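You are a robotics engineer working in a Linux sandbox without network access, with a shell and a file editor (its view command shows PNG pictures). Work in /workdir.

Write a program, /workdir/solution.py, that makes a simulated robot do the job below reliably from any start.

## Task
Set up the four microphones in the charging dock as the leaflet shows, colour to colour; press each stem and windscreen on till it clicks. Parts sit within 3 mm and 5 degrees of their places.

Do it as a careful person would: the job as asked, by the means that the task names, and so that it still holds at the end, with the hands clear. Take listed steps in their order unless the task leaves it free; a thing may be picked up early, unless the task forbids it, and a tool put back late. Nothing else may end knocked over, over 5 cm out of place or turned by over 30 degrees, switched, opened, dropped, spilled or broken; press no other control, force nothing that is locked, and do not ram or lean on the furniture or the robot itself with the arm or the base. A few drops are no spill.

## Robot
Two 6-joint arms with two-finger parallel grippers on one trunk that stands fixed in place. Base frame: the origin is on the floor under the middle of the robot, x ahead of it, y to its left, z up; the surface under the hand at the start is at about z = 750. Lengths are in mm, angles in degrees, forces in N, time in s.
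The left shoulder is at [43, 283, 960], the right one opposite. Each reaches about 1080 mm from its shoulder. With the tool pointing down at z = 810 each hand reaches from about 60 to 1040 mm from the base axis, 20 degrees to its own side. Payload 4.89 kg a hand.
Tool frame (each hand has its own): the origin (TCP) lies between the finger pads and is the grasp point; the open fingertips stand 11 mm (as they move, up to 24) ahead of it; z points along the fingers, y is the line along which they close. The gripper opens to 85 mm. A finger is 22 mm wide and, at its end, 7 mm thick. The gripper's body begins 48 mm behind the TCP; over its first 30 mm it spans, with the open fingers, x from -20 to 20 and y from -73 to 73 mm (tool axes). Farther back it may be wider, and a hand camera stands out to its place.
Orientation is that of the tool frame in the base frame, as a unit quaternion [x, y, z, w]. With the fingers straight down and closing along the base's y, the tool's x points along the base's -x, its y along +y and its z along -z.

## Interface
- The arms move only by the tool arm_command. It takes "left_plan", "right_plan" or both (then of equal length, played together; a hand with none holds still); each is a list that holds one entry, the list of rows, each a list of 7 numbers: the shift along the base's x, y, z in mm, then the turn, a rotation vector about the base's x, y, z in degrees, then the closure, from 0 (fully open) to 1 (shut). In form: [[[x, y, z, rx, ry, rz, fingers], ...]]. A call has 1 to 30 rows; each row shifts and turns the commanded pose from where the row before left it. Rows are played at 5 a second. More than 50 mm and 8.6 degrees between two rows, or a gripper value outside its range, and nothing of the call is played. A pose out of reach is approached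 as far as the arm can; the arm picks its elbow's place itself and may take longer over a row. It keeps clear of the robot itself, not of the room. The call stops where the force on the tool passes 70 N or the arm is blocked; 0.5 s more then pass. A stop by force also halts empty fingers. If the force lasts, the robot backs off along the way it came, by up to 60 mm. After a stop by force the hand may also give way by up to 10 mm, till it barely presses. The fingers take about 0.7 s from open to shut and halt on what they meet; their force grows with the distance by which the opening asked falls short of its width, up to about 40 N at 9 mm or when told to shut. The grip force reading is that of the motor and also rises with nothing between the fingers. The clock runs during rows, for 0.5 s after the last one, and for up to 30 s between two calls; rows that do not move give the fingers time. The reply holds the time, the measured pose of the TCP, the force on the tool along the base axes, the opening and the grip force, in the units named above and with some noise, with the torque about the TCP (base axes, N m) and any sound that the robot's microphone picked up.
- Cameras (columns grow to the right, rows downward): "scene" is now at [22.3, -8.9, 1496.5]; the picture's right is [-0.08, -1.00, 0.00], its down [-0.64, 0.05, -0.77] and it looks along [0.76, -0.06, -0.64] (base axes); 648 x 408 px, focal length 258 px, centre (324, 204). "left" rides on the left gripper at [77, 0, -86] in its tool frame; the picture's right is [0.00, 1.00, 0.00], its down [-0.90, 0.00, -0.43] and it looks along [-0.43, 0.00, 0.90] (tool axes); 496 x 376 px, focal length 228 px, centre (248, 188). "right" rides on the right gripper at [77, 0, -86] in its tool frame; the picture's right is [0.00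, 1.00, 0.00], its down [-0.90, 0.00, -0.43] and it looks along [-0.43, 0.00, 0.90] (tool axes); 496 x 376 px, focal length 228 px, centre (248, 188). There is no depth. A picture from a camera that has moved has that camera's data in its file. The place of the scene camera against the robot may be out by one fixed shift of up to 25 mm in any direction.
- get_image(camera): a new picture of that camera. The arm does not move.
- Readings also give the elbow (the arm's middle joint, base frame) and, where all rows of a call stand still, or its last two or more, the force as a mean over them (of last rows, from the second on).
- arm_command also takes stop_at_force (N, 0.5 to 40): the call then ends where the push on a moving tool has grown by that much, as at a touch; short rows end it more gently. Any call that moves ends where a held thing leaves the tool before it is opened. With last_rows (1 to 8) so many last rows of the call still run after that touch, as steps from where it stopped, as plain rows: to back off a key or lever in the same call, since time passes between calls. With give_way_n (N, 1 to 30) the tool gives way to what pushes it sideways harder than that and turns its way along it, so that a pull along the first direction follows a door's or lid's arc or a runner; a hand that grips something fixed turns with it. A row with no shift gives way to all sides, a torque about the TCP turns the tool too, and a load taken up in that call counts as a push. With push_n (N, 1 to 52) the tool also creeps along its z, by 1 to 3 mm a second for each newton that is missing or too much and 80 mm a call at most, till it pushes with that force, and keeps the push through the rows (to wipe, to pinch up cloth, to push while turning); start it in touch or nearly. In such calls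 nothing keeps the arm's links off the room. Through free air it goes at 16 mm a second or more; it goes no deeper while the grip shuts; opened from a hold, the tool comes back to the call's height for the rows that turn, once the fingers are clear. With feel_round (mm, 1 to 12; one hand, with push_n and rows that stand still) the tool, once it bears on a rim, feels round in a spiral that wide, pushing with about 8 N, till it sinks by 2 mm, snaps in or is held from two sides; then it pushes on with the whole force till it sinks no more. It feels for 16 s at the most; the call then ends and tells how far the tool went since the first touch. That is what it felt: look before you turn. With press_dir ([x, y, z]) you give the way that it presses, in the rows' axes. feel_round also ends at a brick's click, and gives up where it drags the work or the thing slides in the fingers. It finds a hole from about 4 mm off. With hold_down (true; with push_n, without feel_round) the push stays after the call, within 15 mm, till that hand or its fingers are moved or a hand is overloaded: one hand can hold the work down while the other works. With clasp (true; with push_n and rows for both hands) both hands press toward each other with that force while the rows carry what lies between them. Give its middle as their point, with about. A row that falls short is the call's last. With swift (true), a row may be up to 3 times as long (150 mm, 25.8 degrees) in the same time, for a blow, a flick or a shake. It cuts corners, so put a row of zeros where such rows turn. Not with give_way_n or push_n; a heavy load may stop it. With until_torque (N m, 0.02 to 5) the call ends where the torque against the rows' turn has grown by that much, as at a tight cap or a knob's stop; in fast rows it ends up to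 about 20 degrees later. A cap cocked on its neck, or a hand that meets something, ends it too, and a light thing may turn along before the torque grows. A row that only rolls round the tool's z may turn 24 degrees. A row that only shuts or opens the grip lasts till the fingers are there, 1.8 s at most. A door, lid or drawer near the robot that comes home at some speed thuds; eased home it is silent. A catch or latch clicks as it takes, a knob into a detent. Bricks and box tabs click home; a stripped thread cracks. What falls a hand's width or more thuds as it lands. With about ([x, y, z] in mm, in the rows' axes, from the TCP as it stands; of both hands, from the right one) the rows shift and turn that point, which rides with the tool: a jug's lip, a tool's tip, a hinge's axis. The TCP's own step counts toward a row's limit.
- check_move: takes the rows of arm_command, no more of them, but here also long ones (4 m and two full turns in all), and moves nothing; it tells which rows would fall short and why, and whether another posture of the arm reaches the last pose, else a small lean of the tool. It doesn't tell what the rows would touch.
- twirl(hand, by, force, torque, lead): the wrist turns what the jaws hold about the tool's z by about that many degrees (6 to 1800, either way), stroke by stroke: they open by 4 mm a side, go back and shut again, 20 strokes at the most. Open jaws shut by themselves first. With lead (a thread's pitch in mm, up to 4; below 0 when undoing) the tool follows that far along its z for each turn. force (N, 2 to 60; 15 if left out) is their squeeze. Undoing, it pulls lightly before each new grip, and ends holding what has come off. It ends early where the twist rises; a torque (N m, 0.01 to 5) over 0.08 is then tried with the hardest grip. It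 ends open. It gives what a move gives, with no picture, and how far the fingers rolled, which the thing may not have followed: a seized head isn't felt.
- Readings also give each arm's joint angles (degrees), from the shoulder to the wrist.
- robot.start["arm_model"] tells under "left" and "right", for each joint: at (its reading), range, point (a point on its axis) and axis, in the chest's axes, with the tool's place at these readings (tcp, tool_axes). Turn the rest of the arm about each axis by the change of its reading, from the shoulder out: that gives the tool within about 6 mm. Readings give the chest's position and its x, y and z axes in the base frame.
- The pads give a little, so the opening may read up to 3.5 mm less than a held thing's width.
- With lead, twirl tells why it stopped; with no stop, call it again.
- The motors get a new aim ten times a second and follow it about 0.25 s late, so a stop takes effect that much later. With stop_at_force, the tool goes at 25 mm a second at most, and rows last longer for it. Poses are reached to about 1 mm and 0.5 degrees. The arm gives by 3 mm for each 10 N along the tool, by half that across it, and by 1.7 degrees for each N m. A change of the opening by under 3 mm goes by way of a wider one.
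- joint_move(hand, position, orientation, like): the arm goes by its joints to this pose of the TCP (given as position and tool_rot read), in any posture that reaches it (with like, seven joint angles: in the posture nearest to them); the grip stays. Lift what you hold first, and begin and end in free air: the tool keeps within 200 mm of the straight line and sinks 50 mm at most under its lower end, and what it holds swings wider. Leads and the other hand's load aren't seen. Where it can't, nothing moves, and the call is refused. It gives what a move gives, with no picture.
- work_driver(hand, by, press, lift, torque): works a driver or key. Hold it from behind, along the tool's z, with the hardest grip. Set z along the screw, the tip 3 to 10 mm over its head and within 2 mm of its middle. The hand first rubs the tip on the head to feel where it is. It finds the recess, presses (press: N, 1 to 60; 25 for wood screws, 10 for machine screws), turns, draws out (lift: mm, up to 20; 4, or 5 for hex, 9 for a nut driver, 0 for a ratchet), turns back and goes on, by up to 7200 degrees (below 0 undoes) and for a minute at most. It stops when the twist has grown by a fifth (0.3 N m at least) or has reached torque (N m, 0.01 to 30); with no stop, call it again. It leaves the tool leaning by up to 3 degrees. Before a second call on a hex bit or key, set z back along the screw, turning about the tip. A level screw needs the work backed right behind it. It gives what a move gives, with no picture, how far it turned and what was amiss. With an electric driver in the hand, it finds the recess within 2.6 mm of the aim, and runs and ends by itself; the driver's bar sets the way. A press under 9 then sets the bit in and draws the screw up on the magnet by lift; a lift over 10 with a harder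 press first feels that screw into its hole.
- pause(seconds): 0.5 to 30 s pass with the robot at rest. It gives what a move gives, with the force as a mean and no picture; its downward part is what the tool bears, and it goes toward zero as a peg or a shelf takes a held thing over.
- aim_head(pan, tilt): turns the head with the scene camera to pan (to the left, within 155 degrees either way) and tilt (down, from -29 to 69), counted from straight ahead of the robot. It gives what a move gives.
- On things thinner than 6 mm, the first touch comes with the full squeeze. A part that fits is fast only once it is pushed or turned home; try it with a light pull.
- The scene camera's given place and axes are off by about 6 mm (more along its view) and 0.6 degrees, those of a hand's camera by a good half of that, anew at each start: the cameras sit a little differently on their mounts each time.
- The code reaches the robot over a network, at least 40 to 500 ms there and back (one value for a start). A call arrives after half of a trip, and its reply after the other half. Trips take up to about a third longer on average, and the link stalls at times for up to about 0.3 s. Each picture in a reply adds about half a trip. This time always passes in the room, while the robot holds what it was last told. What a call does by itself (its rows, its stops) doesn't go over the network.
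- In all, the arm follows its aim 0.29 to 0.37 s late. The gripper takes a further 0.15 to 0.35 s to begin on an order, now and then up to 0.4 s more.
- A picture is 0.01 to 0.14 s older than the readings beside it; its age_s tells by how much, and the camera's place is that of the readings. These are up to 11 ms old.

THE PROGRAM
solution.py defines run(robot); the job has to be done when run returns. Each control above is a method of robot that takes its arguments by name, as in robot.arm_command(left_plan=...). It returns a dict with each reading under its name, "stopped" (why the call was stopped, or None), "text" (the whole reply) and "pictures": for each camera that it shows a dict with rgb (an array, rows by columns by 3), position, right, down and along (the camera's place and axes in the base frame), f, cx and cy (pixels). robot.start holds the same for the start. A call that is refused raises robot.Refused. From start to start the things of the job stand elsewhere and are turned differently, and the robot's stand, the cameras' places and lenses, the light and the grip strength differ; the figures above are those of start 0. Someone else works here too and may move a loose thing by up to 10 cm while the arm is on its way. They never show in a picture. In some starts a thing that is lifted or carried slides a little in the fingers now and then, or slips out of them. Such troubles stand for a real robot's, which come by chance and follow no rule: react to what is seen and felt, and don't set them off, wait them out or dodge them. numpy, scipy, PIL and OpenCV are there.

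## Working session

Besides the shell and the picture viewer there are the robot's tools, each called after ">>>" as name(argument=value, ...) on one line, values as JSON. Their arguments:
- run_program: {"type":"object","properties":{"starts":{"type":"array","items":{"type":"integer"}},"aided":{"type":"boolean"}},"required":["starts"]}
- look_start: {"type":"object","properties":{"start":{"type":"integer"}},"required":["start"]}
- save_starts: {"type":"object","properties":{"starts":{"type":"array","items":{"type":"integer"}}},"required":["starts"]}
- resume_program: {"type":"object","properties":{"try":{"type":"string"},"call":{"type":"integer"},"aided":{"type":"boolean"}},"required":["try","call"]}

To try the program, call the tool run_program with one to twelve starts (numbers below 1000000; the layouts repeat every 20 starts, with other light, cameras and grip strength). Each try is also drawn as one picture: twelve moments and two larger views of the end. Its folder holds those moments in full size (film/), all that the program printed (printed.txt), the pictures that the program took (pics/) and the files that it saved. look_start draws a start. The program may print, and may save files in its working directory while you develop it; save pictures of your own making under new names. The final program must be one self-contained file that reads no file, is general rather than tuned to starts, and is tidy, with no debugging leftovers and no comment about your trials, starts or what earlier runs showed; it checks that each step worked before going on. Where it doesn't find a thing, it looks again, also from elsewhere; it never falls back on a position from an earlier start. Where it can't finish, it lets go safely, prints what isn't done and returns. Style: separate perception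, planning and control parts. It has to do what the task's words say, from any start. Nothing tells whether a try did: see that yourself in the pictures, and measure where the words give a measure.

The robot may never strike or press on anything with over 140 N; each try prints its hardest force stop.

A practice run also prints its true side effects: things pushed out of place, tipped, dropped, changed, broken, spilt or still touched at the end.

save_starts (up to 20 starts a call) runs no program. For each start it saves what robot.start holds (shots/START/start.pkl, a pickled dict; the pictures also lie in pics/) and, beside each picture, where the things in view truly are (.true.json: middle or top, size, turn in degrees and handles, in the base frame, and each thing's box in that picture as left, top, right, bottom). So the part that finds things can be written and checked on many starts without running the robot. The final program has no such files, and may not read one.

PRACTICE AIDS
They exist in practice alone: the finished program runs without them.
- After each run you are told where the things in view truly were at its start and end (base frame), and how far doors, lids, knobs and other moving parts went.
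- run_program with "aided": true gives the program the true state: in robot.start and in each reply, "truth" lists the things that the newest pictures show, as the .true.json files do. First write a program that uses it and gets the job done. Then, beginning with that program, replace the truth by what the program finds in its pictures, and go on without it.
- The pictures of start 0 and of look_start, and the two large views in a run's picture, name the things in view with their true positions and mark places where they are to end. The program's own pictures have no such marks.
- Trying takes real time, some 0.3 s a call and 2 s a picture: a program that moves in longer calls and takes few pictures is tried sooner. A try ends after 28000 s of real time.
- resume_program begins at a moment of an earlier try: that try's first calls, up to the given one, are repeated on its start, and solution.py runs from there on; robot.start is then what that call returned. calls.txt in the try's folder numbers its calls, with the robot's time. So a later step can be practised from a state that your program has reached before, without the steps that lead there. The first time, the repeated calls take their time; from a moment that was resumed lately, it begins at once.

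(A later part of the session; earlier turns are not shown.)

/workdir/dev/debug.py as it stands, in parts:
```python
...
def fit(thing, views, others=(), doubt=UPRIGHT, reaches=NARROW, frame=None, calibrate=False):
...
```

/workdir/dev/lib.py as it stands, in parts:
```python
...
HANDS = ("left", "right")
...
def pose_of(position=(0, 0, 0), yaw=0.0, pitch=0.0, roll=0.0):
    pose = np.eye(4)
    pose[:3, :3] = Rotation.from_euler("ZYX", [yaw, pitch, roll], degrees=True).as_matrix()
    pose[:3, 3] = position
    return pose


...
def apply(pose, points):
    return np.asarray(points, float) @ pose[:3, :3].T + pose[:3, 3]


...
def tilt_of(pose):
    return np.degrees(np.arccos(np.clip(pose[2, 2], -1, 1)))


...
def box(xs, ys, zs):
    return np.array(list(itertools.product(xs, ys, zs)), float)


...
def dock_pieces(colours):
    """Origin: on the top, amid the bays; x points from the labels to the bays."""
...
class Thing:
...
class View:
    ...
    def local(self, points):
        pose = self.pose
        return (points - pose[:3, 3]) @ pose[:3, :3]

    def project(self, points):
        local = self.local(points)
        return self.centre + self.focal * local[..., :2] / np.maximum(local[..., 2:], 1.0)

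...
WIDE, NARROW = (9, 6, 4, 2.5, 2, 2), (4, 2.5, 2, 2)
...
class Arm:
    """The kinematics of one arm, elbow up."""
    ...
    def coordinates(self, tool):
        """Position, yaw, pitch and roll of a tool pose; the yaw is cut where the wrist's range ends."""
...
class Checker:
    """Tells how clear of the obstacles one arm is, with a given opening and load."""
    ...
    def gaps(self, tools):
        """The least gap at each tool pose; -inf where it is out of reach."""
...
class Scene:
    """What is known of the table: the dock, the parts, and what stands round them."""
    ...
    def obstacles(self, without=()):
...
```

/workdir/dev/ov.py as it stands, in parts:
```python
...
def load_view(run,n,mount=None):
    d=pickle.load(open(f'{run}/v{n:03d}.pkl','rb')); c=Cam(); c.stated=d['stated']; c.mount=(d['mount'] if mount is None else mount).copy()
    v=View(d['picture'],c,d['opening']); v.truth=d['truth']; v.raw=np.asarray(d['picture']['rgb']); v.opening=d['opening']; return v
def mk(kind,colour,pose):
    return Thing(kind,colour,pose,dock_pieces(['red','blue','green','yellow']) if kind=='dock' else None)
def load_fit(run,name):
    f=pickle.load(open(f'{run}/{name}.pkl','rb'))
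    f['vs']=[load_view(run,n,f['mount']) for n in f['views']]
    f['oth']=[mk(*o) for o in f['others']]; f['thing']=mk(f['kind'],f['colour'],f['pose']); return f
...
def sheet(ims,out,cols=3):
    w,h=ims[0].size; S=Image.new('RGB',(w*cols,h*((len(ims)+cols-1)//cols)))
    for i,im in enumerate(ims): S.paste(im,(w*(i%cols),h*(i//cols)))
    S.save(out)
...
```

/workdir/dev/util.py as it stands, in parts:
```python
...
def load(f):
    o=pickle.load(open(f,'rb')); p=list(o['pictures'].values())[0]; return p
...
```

```bash
cd /workdir && grep -v '^-*$' runs/009_start2/printed.txt | grep -E '^(==|   search|[a-zA-Z])' | cut -c1-330 | head -70; grep -v '^-*$' runs/009_start2/printed.txt | grep -B22 -A3 -E 'does not seem|did not get down' | cut -c1-260
```

```text
== sweep [806. 154. 772.]
   search base red v[26, 28, 30, 32] 1.0s: []
   search base blue v[26, 28, 30, 32] 1.0s: []
   search base green v[26, 28, 30, 32] 1.1s: []
   search base yellow v[26, 28, 30, 32] 1.3s: []
   search stem red v[26, 28, 30, 32] 1.8s: ['[743.  103.1 772.6] y-15 t0 truth [743.0, 104.0, 860.0] yaw -93.0 tilt 0 err [ 0.1 -1.   1.1]']
   search stem blue v[26, 28, 30, 32] 1.6s: ['[899.1  95.4 772.8] y96 t0 truth [899.0, 96.0, 860.0] yaw -93.0 tilt 0 err [ 0.1 -0.6  1.3]']
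   search stem green v[26, 28, 30, 32] 1.7s: ['[665.2 107.5 772.5] y3 t0 truth [665.0, 108.0, 860.0] yaw -93.0 tilt 0 err [ 0.1 -0.6  1. ]']
   search stem yellow v[26, 28, 30, 32] 1.9s: ['[821.2  98.9 772.7] y4 t0 truth [821.0, 100.0, 860.0] yaw -93.0 tilt 0 err [ 0.2 -1.1  1.2]']
   search windscreen red v[26, 28, 30, 32] 0.3s: ['[901.  136.4 770.7] y-34 t0 truth [901.0, 137.0, 790.0] yaw -93.0 tilt 0 err [ 0.  -0.6  0.7]']
   search windscreen blue v[26, 28, 30, 32] 0.3s: ['[823.1 140.3 770.7] y176 t0 truth [823.0, 141.0, 790.0] yaw -93.0 tilt 0 err [ 0.1 -0.7  0.7]']
   search windscreen green v[26, 28, 30, 32] 0.3s: ['[745.  144.3 770.7] y79 t0 truth [745.0, 145.0, 790.0] yaw -93.0 tilt 0 err [-0.  -0.7  0.7]']
   search windscreen yellow v[26, 28, 30, 32] 0.3s: ['[667.4 148.1 770.8] y99 t0 truth [667.0, 149.0, 790.0] yaw -93.0 tilt 0 err [ 0.4 -0.9  0.8]']
   search battery None v[26, 28, 30, 32] 3.1s: ['[669.4 193.8 771. ] y177 t0 truth [670.0, 195.0, 790.0] yaw -93.0 tilt 0 err [-0.6 -1.2  1. ]', '[747.8 190.  770.6] y-3 t0 truth [748.0, 191.0, 790.0] yaw -93.0 tilt 0 err [-0.2 -1.   0.6]', '[903.6 182.8 770.5] y177 t0 truth [903.0, 183.0, 790.0] yaw -93.0 tilt 0 err [ 0.6 -0.2 
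== sweep [ 806. -326.  773.]
   search base red v[35, 37, 39, 41] 1.3s: ['[ 818.5 -324.6  769.7] y90 t0 truth [819.0, -324.0, 787.0] yaw 0.0 tilt 0 err [-0.5 -0.6 -0.3]']
   search base blue v[35, 37, 39, 41] 1.2s: ['[ 662.9 -325.7  769.4] y90 t0 truth [663.0, -325.0, 787.0] yaw 0.0 tilt 0 err [-0.1 -0.7 -0.6]']
   search base green v[35, 37, 39, 41] 1.0s: ['[ 896.2 -323.9  769.6] y90 t0 truth [897.0, -324.0, 787.0] yaw 0.0 tilt 0 err [-0.8  0.1 -0.4]']
   search base yellow v[35, 37, 39, 41] 2.1s: ['[ 740.7 -325.1  769.6] y90 t0 truth [741.0, -324.0, 787.0] yaw 0.0 tilt 0 err [-0.3 -1.1 -0.4]']
   search battery None v[35, 37, 39, 41] 3.6s: []
== sweep [846. -86. 773.]
   search battery None v[43, 45, 47, 49] 3.4s: []
== sweep [586. -86. 773.]
   search battery None v[51, 53, 55, 57] 3.3s: []
== sweep [606. 194. 773.]
   search battery None v[60, 62, 64, 66] 3.4s: []
== sweep [ 606. -366.  773.]
   search battery None v[69, 71, 73] 2.1s: []
== sweep [976. 284. 772.]
   search battery None v[76, 78, 80] 2.3s: ['[859.6 132.  770.6] y13 t0 truth [860.0, 132.0, 790.0] yaw 101.0 tilt 0 err [-0.4  0.   0.6]']
== install yellow base yellow right h25 w50 lean 0 short 0.0 m5.6
== install green base green right h25 w50 lean 0 short 0.0 m5.6
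== install blue base blue right h25 w50 lean 0 short 0.0 m5.6
== install red base red right h25 w50 lean -5 short 0.0 m4.5
== install battery yellow right h34 w36 lean 0 short 0.0 m5.1
== install battery green right h34 w36 lean -10 short 1.3 m4.3
== install battery blue left h34 w14 lean 5 short 0.4 m2.1
blue battery: it does not seem to sit right
== recover battery
== sweep [835. -49. 789.]
== install battery red left h34 w14 lean 0 short 0.0 m4.2
== install yellow stem yellow right h165 w11.2 lean -15 short 0.0 m4.7
== install green stem green right h165 w11.2 lean 0 short 0.0 m6.0
== install blue stem blue left h165 w11.2 lean -10 short 0.0 m5.1
== install red stem red left h165 w11.2 lean 0 short 0.0 m6.0
== install yellow windscreen yellow right h19 w28 lean 0 short 0.0 m3.9
== install green windscreen green right h19 w28 lean 0 short 0.0 m3.9
== install blue windscreen blue left h19 w28 lean -15 short 0.0 m3.7
blue windscreen: the fingers did not get down to it
== recover blue windscreen
== sweep [823. 140. 791.]
   search windscreen blue v[353, 355, 357, 359] 0.4s: ['[823.1 139.7 769.6] y59 t0 truth [823.0, 140.0, 790.0] yaw -93.0 tilt 0 err [ 0.1 -0.3 -0.4]']
== install blue windscreen blue left h19 w28 lean -10 short 0.0 m4.0
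== install red windscreen red left h19 w28 lean 0 short 0.0 m3.9
== sweep [806. -86. 771.]
All four microphones are set up.
cpu 79.1
   [190] t449.1 r 18r d[-351.4 -358.7  225.8]  at [480.6, -480.2, 1090.5] F [0.6, -0.2, -1.5] w 46.9 0.1   
   [191] t451.1 l 3r d[0. 0. 0.]  at [479.5, 479.6, 1089.5] F [-0.3, -0.2, 0.2] w 25.8 0.0   
   [192] t456.6 l 19r d[ 379.7 -346.  -224.5]  at [858.8, 133.7, 864.6] F [-0.3, -0.4, -1.3] w 25.8 0.2   
   fit battery v[193] s0.76 n186 at [859.7 132.5 770.5] yaw 12.8 tilt 0.0 moved [ 0.1  0.4 -0.2] truth [860.0, 132.0, 790.0] yaw 101.0 tilt 0 err [-0.3  0.5  0.5] pred  [-0.4  0.   0.6]
   fit battery v[193] s0.76 n185 at [860.1 131.5 768.9] yaw 11.8 tilt 0.3 moved [ 0.5 -0.6 -1.7] truth [860.0, 132.0, 790.0] yaw 101.0 tilt 0 err [ 0.1 -0.4 -1.1] pred  [-0.4  0.   0.6]
   [194] t458.4 l 3r d[  0.4   0.7 -19.8]  at [859.9, 134.7, 845.0] F [-0.4, -0.9, 0.0] w 25.8 0.1   
   [195] t459.7 l 2r d[-0.5 -0.5 -0.1]  at [858.9, 133.8, 845.0] F [-1.1, 0.4, 0.2] w 25.8 0.0   
   [196] t461.9 l 7r d[  0.    0.  -22.1] {'stop_at_force': 8} at [858.7, 133.8, 823.4] F [-0.1, 0.4, 0.3] w 25.8 0.1   
   [197] t464.0 l 3r d[0. 0. 0.]  at [858.6, 133.8, 823.2] F [0.5, 0.2, -0.1] w 14.1 24.7   
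   [198] t466.2 l 7r d[ 0.  0. 52.]  at [859.0, 133.8, 875.4] F [0.3, 0.1, -0.2] w 14.1 24.4   
   [199] t471.8 l 21r d[ -24.4 -180.8  -13.8]  at [834.9, -47.0, 861.4] F [-0.1, 0.2, 0.0] w 14.1 25.4   
   fit battery v[200] s0.69 n178 at [834.4 -49.1 808.1] yaw -0.0 tilt 0.4 moved [-0.5  0.1 -0.2] truth [835.0, -49.0, 828.0] yaw 90.0 tilt 0 err [-0.5 -0.1  0.1] pred  [-0.  -0.2  0.4]
   fit battery v[200] s0.77 n178 at [834.9 -49.9 807.1] yaw 1.1 tilt 0.9 moved [ 0.1 -0.6 -1.3] truth [835.0, -49.0, 828.0] yaw 90.0 tilt 0 err [-0.4 -0.9 -1. ] pred  [-0.  -0.2  0.4]
   fit blue base v[200] s0.78 n381 at [804.4 -49.5 761. ] yaw -0.1 tilt 0.2 moved [-0.6 -1.   0.3] truth [806.0, -48.0, 779.0] yaw -90.0 tilt 0 err [-1.5 -1.4 -1. ] pred  [-0.9 -0.5 -1.3]
   [201] t473.6 l 3r d[ -0.1  -0.2 -10.3]  at [834.6, -47.1, 851.2] F [0.3, 0.0, 0.0] w 14.1 24.9   
   [202] t474.8 l 2r d[-0.3 -0.8 -0.1]  at [834.7, -48.2, 851.3] F [-0.6, -0.1, 0.4] w 14.1 24.6   
   [203] t476.1 l 2r d[-0.4  0.1 -0.2]  at [833.8, -47.7, 850.4] F [0.4, 0.5, 0.2] w 14.1 24.6   
   [204] t477.4 l 2r d[ 0.3 -0.3  0.5]  at [833.8, -47.7, 850.3] F [0.0, -0.2, -1.1] w 14.1 24.9   
   [205] t480.6 l 12r d[  0.    0.  -27.8] {'stop_at_force': 6} at [834.7, -47.8, 823.1] F [0.4, -0.4, 1.2] w 14.1 24.8   
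   [206] t482.7 l 3r d[0. 0. 0.]  at [833.9, -47.6, 822.7] F [0.4, -1.1, 0.0] w 25.3 0.0   
   [207] t484.8 l 6r d[ 0.  0. 42.]  at [834.0, -47.5, 864.6] F [-0.1, -0.5, 0.8] w 25.3 0.0   
   fit battery v[208] s0.94 n169 at [835.  -46.9 775.1] yaw 0.0 tilt 0.3 moved [0.6 2.6 6.2] truth [835.0, -49.0, 790.0] yaw 90.0 tilt 0 err [0.1 2.1 5.1] pred  [-0.5 -0.5 -1.1]
blue battery: it does not seem to sit right
== recover battery
== sweep [835. -49. 789.]
   [209] t490.9 l 24r d[-354.1  528.4  224.4]  at [480.2, 480.2, 1087.9] F [0.0, -0.2, -0.6] w 25.3 0.1   
--
   [331] t736.4 r 15r d[  58.4 -264.5  149.7]  at [802.4, -120.2, 1010.8] F [-0.2, 0.4, -0.6] w 28.3 25.2   
   fit green windscreen v[332] s0.76 n111 at [ 800.8 -120.6  971.8] yaw 15.2 tilt 0.2 moved [ 0.1  0.1 -0. ] truth [803.0, -120.0, 992.0] yaw -156.0 tilt 0 err [-2.1 -0.5 -0.2] pred  [-2.3 -0.6 -0.2]
   fit green windscreen v[332] s0.78 n109 at [ 801.8 -120.5  970.4] yaw 15.1 tilt 1.1 moved [ 1.1  0.1 -1.4] truth [803.0, -120.0, 992.0] yaw -156.0 tilt 0 err [-0.9 -0.4 -1.6] pred  [-2.3 -0.6 -0.2]
   fit green stem v[332] s0.79 n94 at [ 801.5 -121.2  781.3] yaw 0.2 tilt 0.1 moved [-0.2 -0.  -0. ] truth [803.0, -121.0, 871.0] yaw -95.0 tilt 0 err [-1.4 -0.2 -1.2] pred  [-1.1 -0.2 -1.1]
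   [333] t738.1 r 3r d[  0.8  -0.8 -10.4]  at [803.4, -121.2, 1000.6] F [0.0, -0.6, -0.9] w 28.3 24.5   
   [334] t739.4 r 2r d[-0.6  0.4 -0.3]  at [803.5, -120.3, 1000.2] F [0.5, 0.2, 0.8] w 28.3 25.0   
   [335] t740.7 r 2r d[-0.7 -0.3 -0. ]  at [802.0, -121.2, 1000.3] F [0.2, -0.6, 1.2] w 28.3 24.3   
   [336] t742.0 r 2r d[ 0.5  0.4 -0.1]  at [802.2, -120.2, 1000.2] F [-0.6, -1.0, -0.8] w 28.3 24.7   
   [337] t745.3 r 14r d[  0.   0. -34.] {'stop_at_force': 6} at [802.3, -120.7, 972.1] F [-0.6, -0.3, 1.8] w 27.7 24.5 STOP stopped in row 13 (right hand): touch  ('HEARD', 'snap')
   [338] t747.2 r 3r d[0. 0. 0.]  at [802.3, -120.7, 972.1] F [-0.5, -0.3, -0.2] w 38.6 0.1   
   [339] t749.3 r 6r d[ 0.  0. 42.]  at [802.1, -120.6, 1014.3] F [0.6, 0.4, -0.1] w 38.6 0.0   
   fit green windscreen v[340] s0.95 n98 at [ 801.1 -121.1  933.7] yaw 15.3 tilt 0.2 moved [-0.6  0.2  1.3] truth [803.0, -121.0, 953.0] yaw -156.0 tilt 0 err [-1.8 -0.1  0.7] pred  [-1.3 -0.2 -0.7]
== install blue windscreen blue left h19 w28 lean -15 short 0.0 m3.7
   [341] t753.9 r 16r d[-321.8 -359.8   75.1]  at [479.2, -480.0, 1090.1] F [-0.5, 0.1, 0.1] w 38.6 0.1   
   [342] t755.8 l 3r d[0. 0. 0.]  at [480.5, 479.8, 1089.6] F [0.8, -0.3, 0.1] w 40.2 0.0   
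   [343] t760.3 l 18r d[ 340.2 -341.7 -246. ]  at [820.9, 138.1, 843.2] F [-0.8, 1.0, 0.0] w 40.2 0.1   
   fit blue windscreen v[344] s0.99 n108 at [822.7 140.1 770.8] yaw 175.7 tilt 0.1 moved [-0.4 -0.1  0.2] truth [823.0, 141.0, 790.0] yaw -93.0 tilt 0 err [-0.2 -0.9  0.8] pred  [ 0.1 -0.8  0.6]
   [345] t762.1 l 3r d[ -0.8  -0.4 -19.7]  at [819.7, 137.2, 824.3] F [-0.4, -0.2, -0.1] w 40.2 0.0   
   [346] t763.3 l 2r d[ 0.5  0.7 -0.4]  at [820.7, 138.5, 823.5] F [0.1, -0.5, -0.2] w 40.2 0.0   
   [347] t764.6 l 2r d[-0.3 -0.4  0.3]  at [820.7, 138.4, 823.6] F [0.5, 0.7, 0.0] w 40.2 0.1   
   [348] t765.9 l 2r d[-0.3 -0.3  0.2]  at [819.5, 137.2, 823.8] F [-0.3, -0.6, 0.3] w 40.2 0.0   
   [349] t767.9 l 7r d[  0.    0.  -21.9] {'stop_at_force': 8} at [820.0, 137.2, 809.1] F [-0.2, 0.3, -0.3] w 40.0 0.0 STOP stopped in row 7 (left hand): touch  
blue windscreen: the fingers did not get down to it
== recover blue windscreen
   [350] t769.9 l 6r d[ 0.  0. 42.]  at [820.2, 137.0, 851.8] F [0.2, -0.6, 0.1] w 40.1 0.0   
== sweep [823. 140. 791.]
```

```bash
cd /workdir && ls runs/009_start2 | grep -E '^s3|^v34|^v36|^f34' | tr '\n' ' '; cat dev/ov.py | head -60; cat dev/t_fits.py; grep -v '^-*$' runs/009_start2/printed.txt | grep -A16 -E 'install blue windscreen blue left h19 w28 lean -10' | cut -c1-200; grep -E '^ *(34[3-9]|36[0-6])\b' runs/009_start2/calls.txt | cut -c1-300
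```

```text
f340_windscreen_green.pkl f344_windscreen_blue.pkl s306.pkl s322.pkl s340.pkl s349.pkl s350.pkl s359.pkl s377.pkl s391.pkl v340.pkl v344.pkl v362.pkl v368.pkl """overlay of saved fits: ov.py run out name1 name2 ... ; options via env SC (scale), W (crop half size)"""
import sys,pickle,os,glob; sys.path.insert(0,'dev')
from lib import *
from PIL import Image, ImageDraw
class Cam: pass
def load_view(run,n,mount=None):
    d=pickle.load(open(f'{run}/v{n:03d}.pkl','rb')); c=Cam(); c.stated=d['stated']; c.mount=(d['mount'] if mount is None else mount).copy()
    v=View(d['picture'],c,d['opening']); v.truth=d['truth']; v.raw=np.asarray(d['picture']['rgb']); v.opening=d['opening']; return v
def mk(kind,colour,pose):
    return Thing(kind,colour,pose,dock_pieces(['red','blue','green','yellow']) if kind=='dock' else None)
def load_fit(run,name):
    f=pickle.load(open(f'{run}/{name}.pkl','rb'))
    f['vs']=[load_view(run,n,f['mount']) for n in f['views']]
    f['oth']=[mk(*o) for o in f['others']]; f['thing']=mk(f['kind'],f['colour'],f['pose']); return f
def draw(v,things,others=(),centre=None,W=70,SC=5,gain=1.6,grip=True,plain=False,gamma=1.0):
    if centre is None: centre=v.project(apply(things[0].pose,np.mean([p.middle for p in things[0].pieces],0)))
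    x0,y0=np.clip(np.round(centre-W),0,v.size-2*W).astype(int)
    a=(255*np.clip(v.raw[y0:y0+2*W,x0:x0+2*W]*float(gain)/255,0,1)**gamma).astype(np.uint8)
    im=Image.fromarray(a).resize((2*W*SC,2*W*SC),Image.BICUBIC); d=ImageDraw.Draw(im)
    if plain: return im
    def dot(p,c,r=0.8):
        x,y=(p-(x0,y0)+0.5)*SC; d.ellipse([x-r,y-r,x+r,y+r],fill=c)
    for t in things:
        m=match(v,t,[o for o in others if o.pieces is not t.pieces],2)
        px=v.project(apply(t.pose,m.points)); ms=m.misses(t.pose)
        for p,f,e in zip(px,m.found,ms): dot(p,(0,255,0) if f and abs(e)<0.9 else (255,0,255),1.1)
    if grip:
        for pc in v.gripper.pieces:
            pts,_=outline(v,pc,v.tool,3)
            if len(pts):
                for p in v.project(apply(v.tool,pts)): dot(p,(255,160,0))
    return im
def sheet(ims,out,cols=3):
    w,h=ims[0].size; S=Image.new('RGB',(w*cols,h*((len(ims)+cols-1)//cols)))
    for i,im in enumerate(ims): S.paste(im,(w*(i%cols),h*(i//cols)))
    S.save(out)
if __name__=='__main__':
    run,out=sys.argv[1:3]; ims=[]; W=int(os.environ.get('W',70)); SC=int(os.environ.get('SC',4))
    for n in sys.argv[3:]:
        f=load_fit(run,n)
        if os.environ.get('P'): ims.append(draw(f['vs'][-1],[f['thing']],f['oth'],W=W,SC=SC,plain=True,gain=float(os.environ.get('G',1.6))))
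        ims.append(draw(f['vs'][-1],[f['thing']],f['oth'],W=W,SC=SC,gain=float(os.environ.get('G',1.6))))
    sheet(ims,out,int(os.environ.get('C',3)))
"""re-run saved fits; support per category"""
import sys; sys.path.insert(0,'dev')
from ov import *
from collections import defaultdict
R=defaultdict(list)
for run in sys.argv[1:]:
    for f in sorted(glob.glob(run+'/f*_stem_*.pkl')+glob.glob(run+'/f*_windscreen_*.pkl')):
        name=os.path.basename(f)[:-4]; d=load_fit(run,name); t=mk(d['kind'],d['colour'],d['start'])
        r=fit(t,d['vs'],d['oth'],**d['kw']); cat=d['kind']+str(d['kw']['doubt'][:3])
        T=[x for x in d['vs'][-1].truth if d['kind'] in x['name']]; c=t.at(r.pose).middle
        e=min((c-x['centre'] for x in T),key=np.linalg.norm) if T else np.full(3,np.nan)
        e0=min((t.at(d['pose']).middle-x['centre'] for x in T),key=np.linalg.norm) if T else np.full(3,np.nan)
        gone=fit(t.at(shifted(t.pose,(0,33,0))),d['vs'],d['oth'],**d['kw'])
        R[cat].append((r.support,r.count,*e,*e0,gone.support))
for k,v in R.items():
    v=np.array(v); v=v[np.abs(v[:,2:5]).max(1)<6]
    print(k,len(v),'sup',np.percentile(v[:,0],[0,10,50]).round(2),'n',v[:,1].min(),'rms',np.sqrt((v[:,2:5]**2).mean(0)).round(2),'old',np.sqrt((v[:,5:8]**2).mean(0)).round(2),'gone',v[:,8].max().round(2))
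== install blue windscreen blue left h19 w28 lean -10 short 0.0 m4.0
   [360] t791.2 l 3r d[0. 0. 0.]  at [799.1, 89.9, 987.2] F [-0.2, -0.7, 0.1] w 39.8 0.1   
   [361] t793.7 l 8r d[  22.4   48.3 -144.4]  at [821.8, 137.3, 843.4] F [-0.2, 0.6, -0.3] w 39.8 0.1   
   fit blue windscreen v[362] s0.90 n104 at [823.  140.  769.9] yaw 58.3 tilt 0.1 moved [-0.1  0.3  0.3] truth [823.0, 140.0, 790.0] yaw -93.0 tilt 0 err [ 0.  -0.  -0.1] pred  [ 0.1 -0.3 -0.4]
   [363] t795.9 l 4r d[ -0.1   0.7 -20.4]  at [821.7, 138.4, 822.8] F [-0.6, -0.5, -0.5] w 39.8 0.0   
   [364] t798.1 l 7r d[  0.    0.  -21.7] {'stop_at_force': 8} at [821.0, 138.3, 803.1] F [-1.0, 1.3, 4.5] w 39.8 0.1   
   [365] t800.2 l 3r d[0. 0. 0.]  at [821.2, 138.3, 801.0] F [0.0, 0.3, -0.6] w 27.9 24.6   
   [366] t802.5 l 7r d[ 0.  0. 52.]  at [821.0, 138.3, 853.8] F [0.4, 0.0, -0.9] w 27.9 24.8   
   [367] t806.0 l 13r d[ -20.7 -187.3  151.6]  at [800.0, -49.2, 1005.6] F [0.0, -0.9, 0.1] w 27.9 24.4   
   fit blue windscreen v[368] s0.51 n104 at [803.6 -49.5 972.8] yaw 15.2 tilt 0.2 moved [ 0.6 -0.1  0.5] truth [803.0, -49.0, 995.0] yaw -137.0 tilt 1 err [ 0.7 -0.4 -2.2] pred  [ 0.1 -0.3 -2.7]
   fit blue windscreen v[368] s0.86 n100 at [801.8 -49.8 975.1] yaw 15.4 tilt 3.3 moved [-1.2 -0.4  2.8] truth [803.0, -49.0, 995.0] yaw -137.0 tilt 1 err [-0.1 -0.4  0.1] pred  [ 0.1 -0.3 -2.7]
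   [369] t808.0 l 4r d[-0.6  0.  -3.1]  at [799.6, -49.1, 1001.8] F [0.1, -0.1, -0.5] w 27.9 24.9   
   fit blue windscreen v[370] s0.92 n100 at [803.  -49.4 971.7] yaw 14.9 tilt 0.4 moved [ 0.  0. -0.] truth [803.0, -49.0, 991.0] yaw -137.0 tilt 3 err [ 0.  -0.5  0.7] pred  [ 0.  -0.5  0.7]
   fit blue stem v[370] s0.86 n135 at [802.4 -49.2 781.1] yaw 105.1 tilt 0.1 moved [ 0.  -0.1 -0. ] truth [802.0, -49.0, 871.0] yaw -84.0 tilt 0 err [ 0.6 -0.2 -1.4] pred  [ 0.6 -0.2 -1.4]
   [371] t809.8 l 3r d[ -0.2   0.3 -10.6]  at [799.6, -48.9, 991.5] F [-0.1, 0.5, 0.4] w 27.9 24.4   
   [372] t811.1 l 2r d[ 0.2 -0.4 -0. ]  at [800.7, -50.1, 991.7] F [0.8, 0.4, 0.1] w 27.9 24.6   
   [373] t812.3 l 2r d[-0.7  0.6 -0.2]  at [799.6, -49.0, 991.6] F [-0.6, 0.7, -0.4] w 27.9 24.8   
343 760.3 s arm_command
344 760.5 s get_image
345 762.1 s arm_command
346 763.3 s arm_command
347 764.6 s arm_command
348 765.9 s arm_command
349 767.9 s arm_command
360 791.2 s arm_command
361 793.7 s arm_command
362 794.1 s get_image
363 795.9 s arm_command
364 798.1 s arm_command
365 800.2 s arm_command
366 802.5 s arm_command
```

```bash
cd /workdir && cat > dev/scene.py <<'E'
import sys,pickle; sys.path.insert(0,'dev')
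from ov import *
def load_scene(run,n):
    dock,colours,leaflet,trays,parts,cams=pickle.load(open(f'{run}/s{n:03d}.pkl','rb'))
    sc=Scene(); sc.colours=colours; sc.dock=Thing('dock',None,dock,dock_pieces(colours)); sc.leaflet=leaflet; sc.trays=trays; sc.surveyed=True
    sc.parts=[Thing(k,c,p,None,d) for k,c,p,d in parts]
    return sc
def arms_of(i=0):
    st=pickle.load(open(f'shots/{i}/start.pkl','rb')); return {h:Arm(h,st) for h in HANDS}
def draw_boxes(v,im,boxes,x0,y0,SC):
    d=ImageDraw.Draw(im)
    for pose,half,r in boxes:
        c=box(*[(-h-r,h+r) for h in half]); 
        for a,b in itertools.combinations(c,2):
            if (a!=b).sum()==1:
                P=apply(pose,np.linspace(a,b,30)); P=P[v.local(P)[:,2]>20]
                if len(P)>1: d.line([tuple(p) for p in (v.project(P)-(x0,y0)+0.5)*SC],fill=(255,255,0))
E
cat > /tmp/a.py <<'E'
import sys; sys.path.insert(0,'dev')
from scene import *
run='runs/009_start2'; sc=load_scene(run,340); arms=arms_of(2)
ims=[]
for n,at in ((344,(820.0,137.2,805)),(362,(821.0,138.3,803.1))):
    v=load_view(run,n); tool=v.tool.copy(); tool[:3,3]=at
    print(arms['left'].coordinates(tool))
    ch=Checker(arms['left'],[],40)
    for b in sc.obstacles():
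        ch.obstacles=[b]; g=ch.gaps([tool])[0]
        if g<8: print('  ',b[0][:3,3].round(),b[1],round(g,1))
    im=Image.fromarray(np.clip(v.raw*1.5,0,255).astype(np.uint8)).resize((496*2,376*2),Image.BICUBIC); 
    draw_boxes(v,im,[b for b in sc.trays if b[0][1,3]>0],0,0,2); ims.append(im)
sheet(ims,'/tmp/a.png',1)
E
python3 /tmp/a.py
```

```text
[ 8.20000000e+02  1.37200000e+02  8.05000000e+02  4.10290673e+01
 -1.47983141e+01  5.56109064e-03]
   [782. 101. 779.] [145.  15.   8.] 0.2
   [787. 188. 775.] [145.  22.   4.] 6.8
   [784. 142. 778.] [122.   5.   7.] 2.6
   [823. 140. 791.] [1. 1. 7.] 5.4
[ 8.21000000e+02  1.38300000e+02  8.03100000e+02  4.34418060e+01
 -1.02177639e+01 -2.57395295e-01]
   [782. 101. 779.] [145.  15.   8.] 0.6
   [787. 188. 775.] [145.  22.   4.] 4.0
   [784. 142. 778.] [122.   5.   7.] 0.7
   [823. 140. 791.] [1. 1. 7.] 5.4
```

View /tmp/a.png

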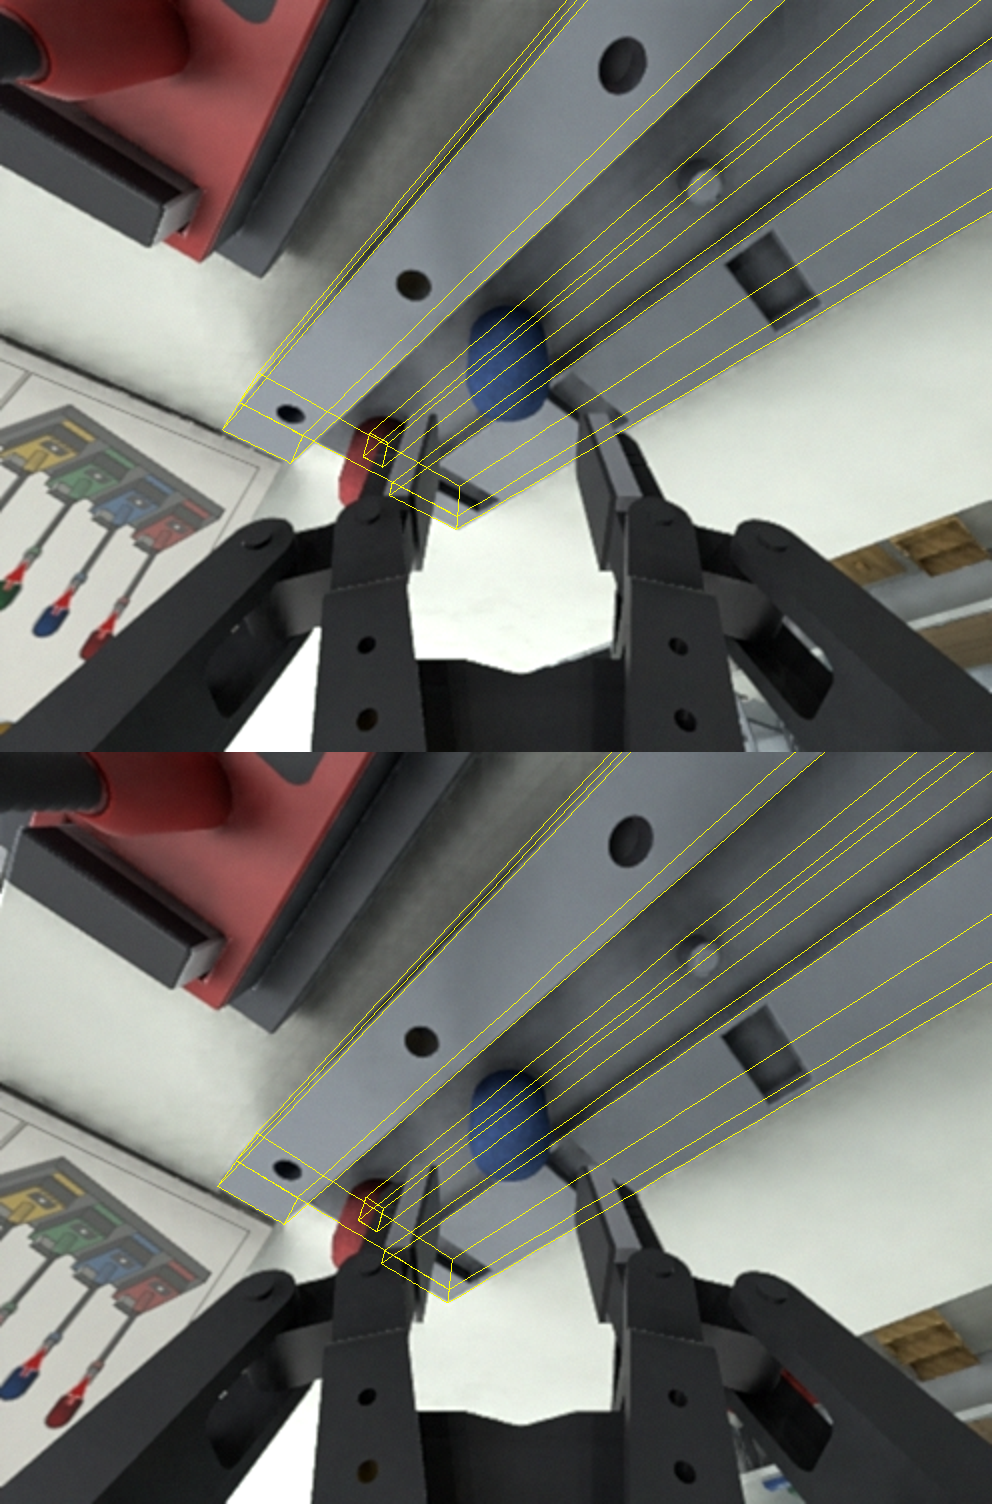

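```bash
cd /workdir && cat > /tmp/a.py <<'E'
import sys; sys.path.insert(0,'dev')
from ov import *
from collections import defaultdict
R=defaultdict(list)
OPT={'firm':(0.3,1,0.3,0.2,0.1,0.2),'t.3':(0.3,1,0.3,0.3,0.3,0.2),'t.5':(0.3,1,0.3,0.5,0.5,0.3),'t1':(0.4,1,0.3,1,1,0.3)}
for run in glob.glob('runs/009_*')+glob.glob('runs/008_*')+glob.glob('runs/006_*'):
    for f in sorted(glob.glob(run+'/f*.pkl')):
        name=os.path.basename(f)[:-4]
        if name.endswith('_w') or 'dock' in name: continue
        try: d=load_fit(run,name)
        except Exception as e: continue
        kw=d['kw']
        if kw.get('frame') is None or len(d['vs'])>1: continue
        t=mk(d['kind'],d['colour'],d['start']); v=d['vs'][-1]
        T=[x for x in v.truth if d['kind'] in x['name']]
        if not T: continue
        x=min(T,key=lambda x:np.linalg.norm(t.middle-x['centre']))
        for k,o in OPT.items():
            r=fit(t,d['vs'],d['oth'],o,NARROW,v.tool@pose_of((0,0,12)))
            R[d['kind'],k].append((r.support,*(t.at(r.pose).middle-x['centre']),tilt_of(r.pose)))
for k,v in sorted(R.items()):
    v=np.array(v); v=v[np.abs(v[:,1:4]).max(1)<6]
    print(k,len(v),'sup',np.percentile(v[:,0],[0,10,50]).round(2),'mean',v[:,1:4].mean(0).round(2),'sd',v[:,1:4].std(0).round(2),'tilt',v[:,4].mean().round(2))
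E
python3 /tmp/a.py
```

```text
('base', 'firm') 23 sup [0.94 0.95 0.96] mean [-0.36  0.25  0.09] sd [0.63 0.7  0.54] tilt 0.32
('base', 't.3') 23 sup [0.93 0.95 0.96] mean [-0.3   0.25  0.06] sd [0.63 0.71 0.54] tilt 0.37
('base', 't.5') 23 sup [0.93 0.95 0.97] mean [-0.29  0.24  0.05] sd [0.63 0.72 0.53] tilt 0.43
('base', 't1') 23 sup [0.92 0.95 0.96] mean [-0.26  0.23  0.03] sd [0.64 0.73 0.53] tilt 0.47
('battery', 'firm') 22 sup [0.28 0.65 0.86] mean [-0.09  0.44  0.97] sd [0.91 0.45 0.94] tilt 0.34
('battery', 't.3') 22 sup [0.42 0.64 0.87] mean [-0.12  0.47  0.95] sd [0.89 0.39 0.95] tilt 0.47
('battery', 't.5') 22 sup [0.41 0.69 0.87] mean [-0.13  0.45  0.93] sd [0.88 0.41 0.94] tilt 0.61
('battery', 't1') 22 sup [0.46 0.72 0.87] mean [-0.17  0.43  0.95] sd [0.92 0.42 0.95] tilt 0.9
('stem', 'firm') 24 sup [0.76 0.8  0.86] mean [-0.47  0.27  0.94] sd [0.82 0.51 0.6 ] tilt 0.44
('stem', 't.3') 24 sup [0.78 0.8  0.88] mean [-0.42  0.27  0.94] sd [0.74 0.5  0.61] tilt 0.46
('stem', 't.5') 24 sup [0.78 0.8  0.88] mean [-0.41  0.27  0.94] sd [0.71 0.5  0.61] tilt 0.49
('stem', 't1') 24 sup [0.77 0.8  0.88] mean [-0.44  0.27  0.96] sd [0.71 0.49 0.61] tilt 0.52
('windscreen', 'firm') 23 sup [0.42 0.64 0.85] mean [-0.61  0.09  0.42] sd [0.95 0.64 0.73] tilt 0.32
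('windscreen', 't.3') 23 sup [0.41 0.64 0.86] mean [-0.61  0.1   0.42] sd [0.94 0.64 0.72] tilt 0.34
('windscreen', 't.5') 23 sup [0.53 0.72 0.86] mean [-0.63  0.1   0.41] sd [0.93 0.63 0.72] tilt 0.46
('windscreen', 't1') 23 sup [0.58 0.72 0.89] mean [-0.67  0.12  0.45] sd [0.94 0.64 0.73] tilt 0.8
```

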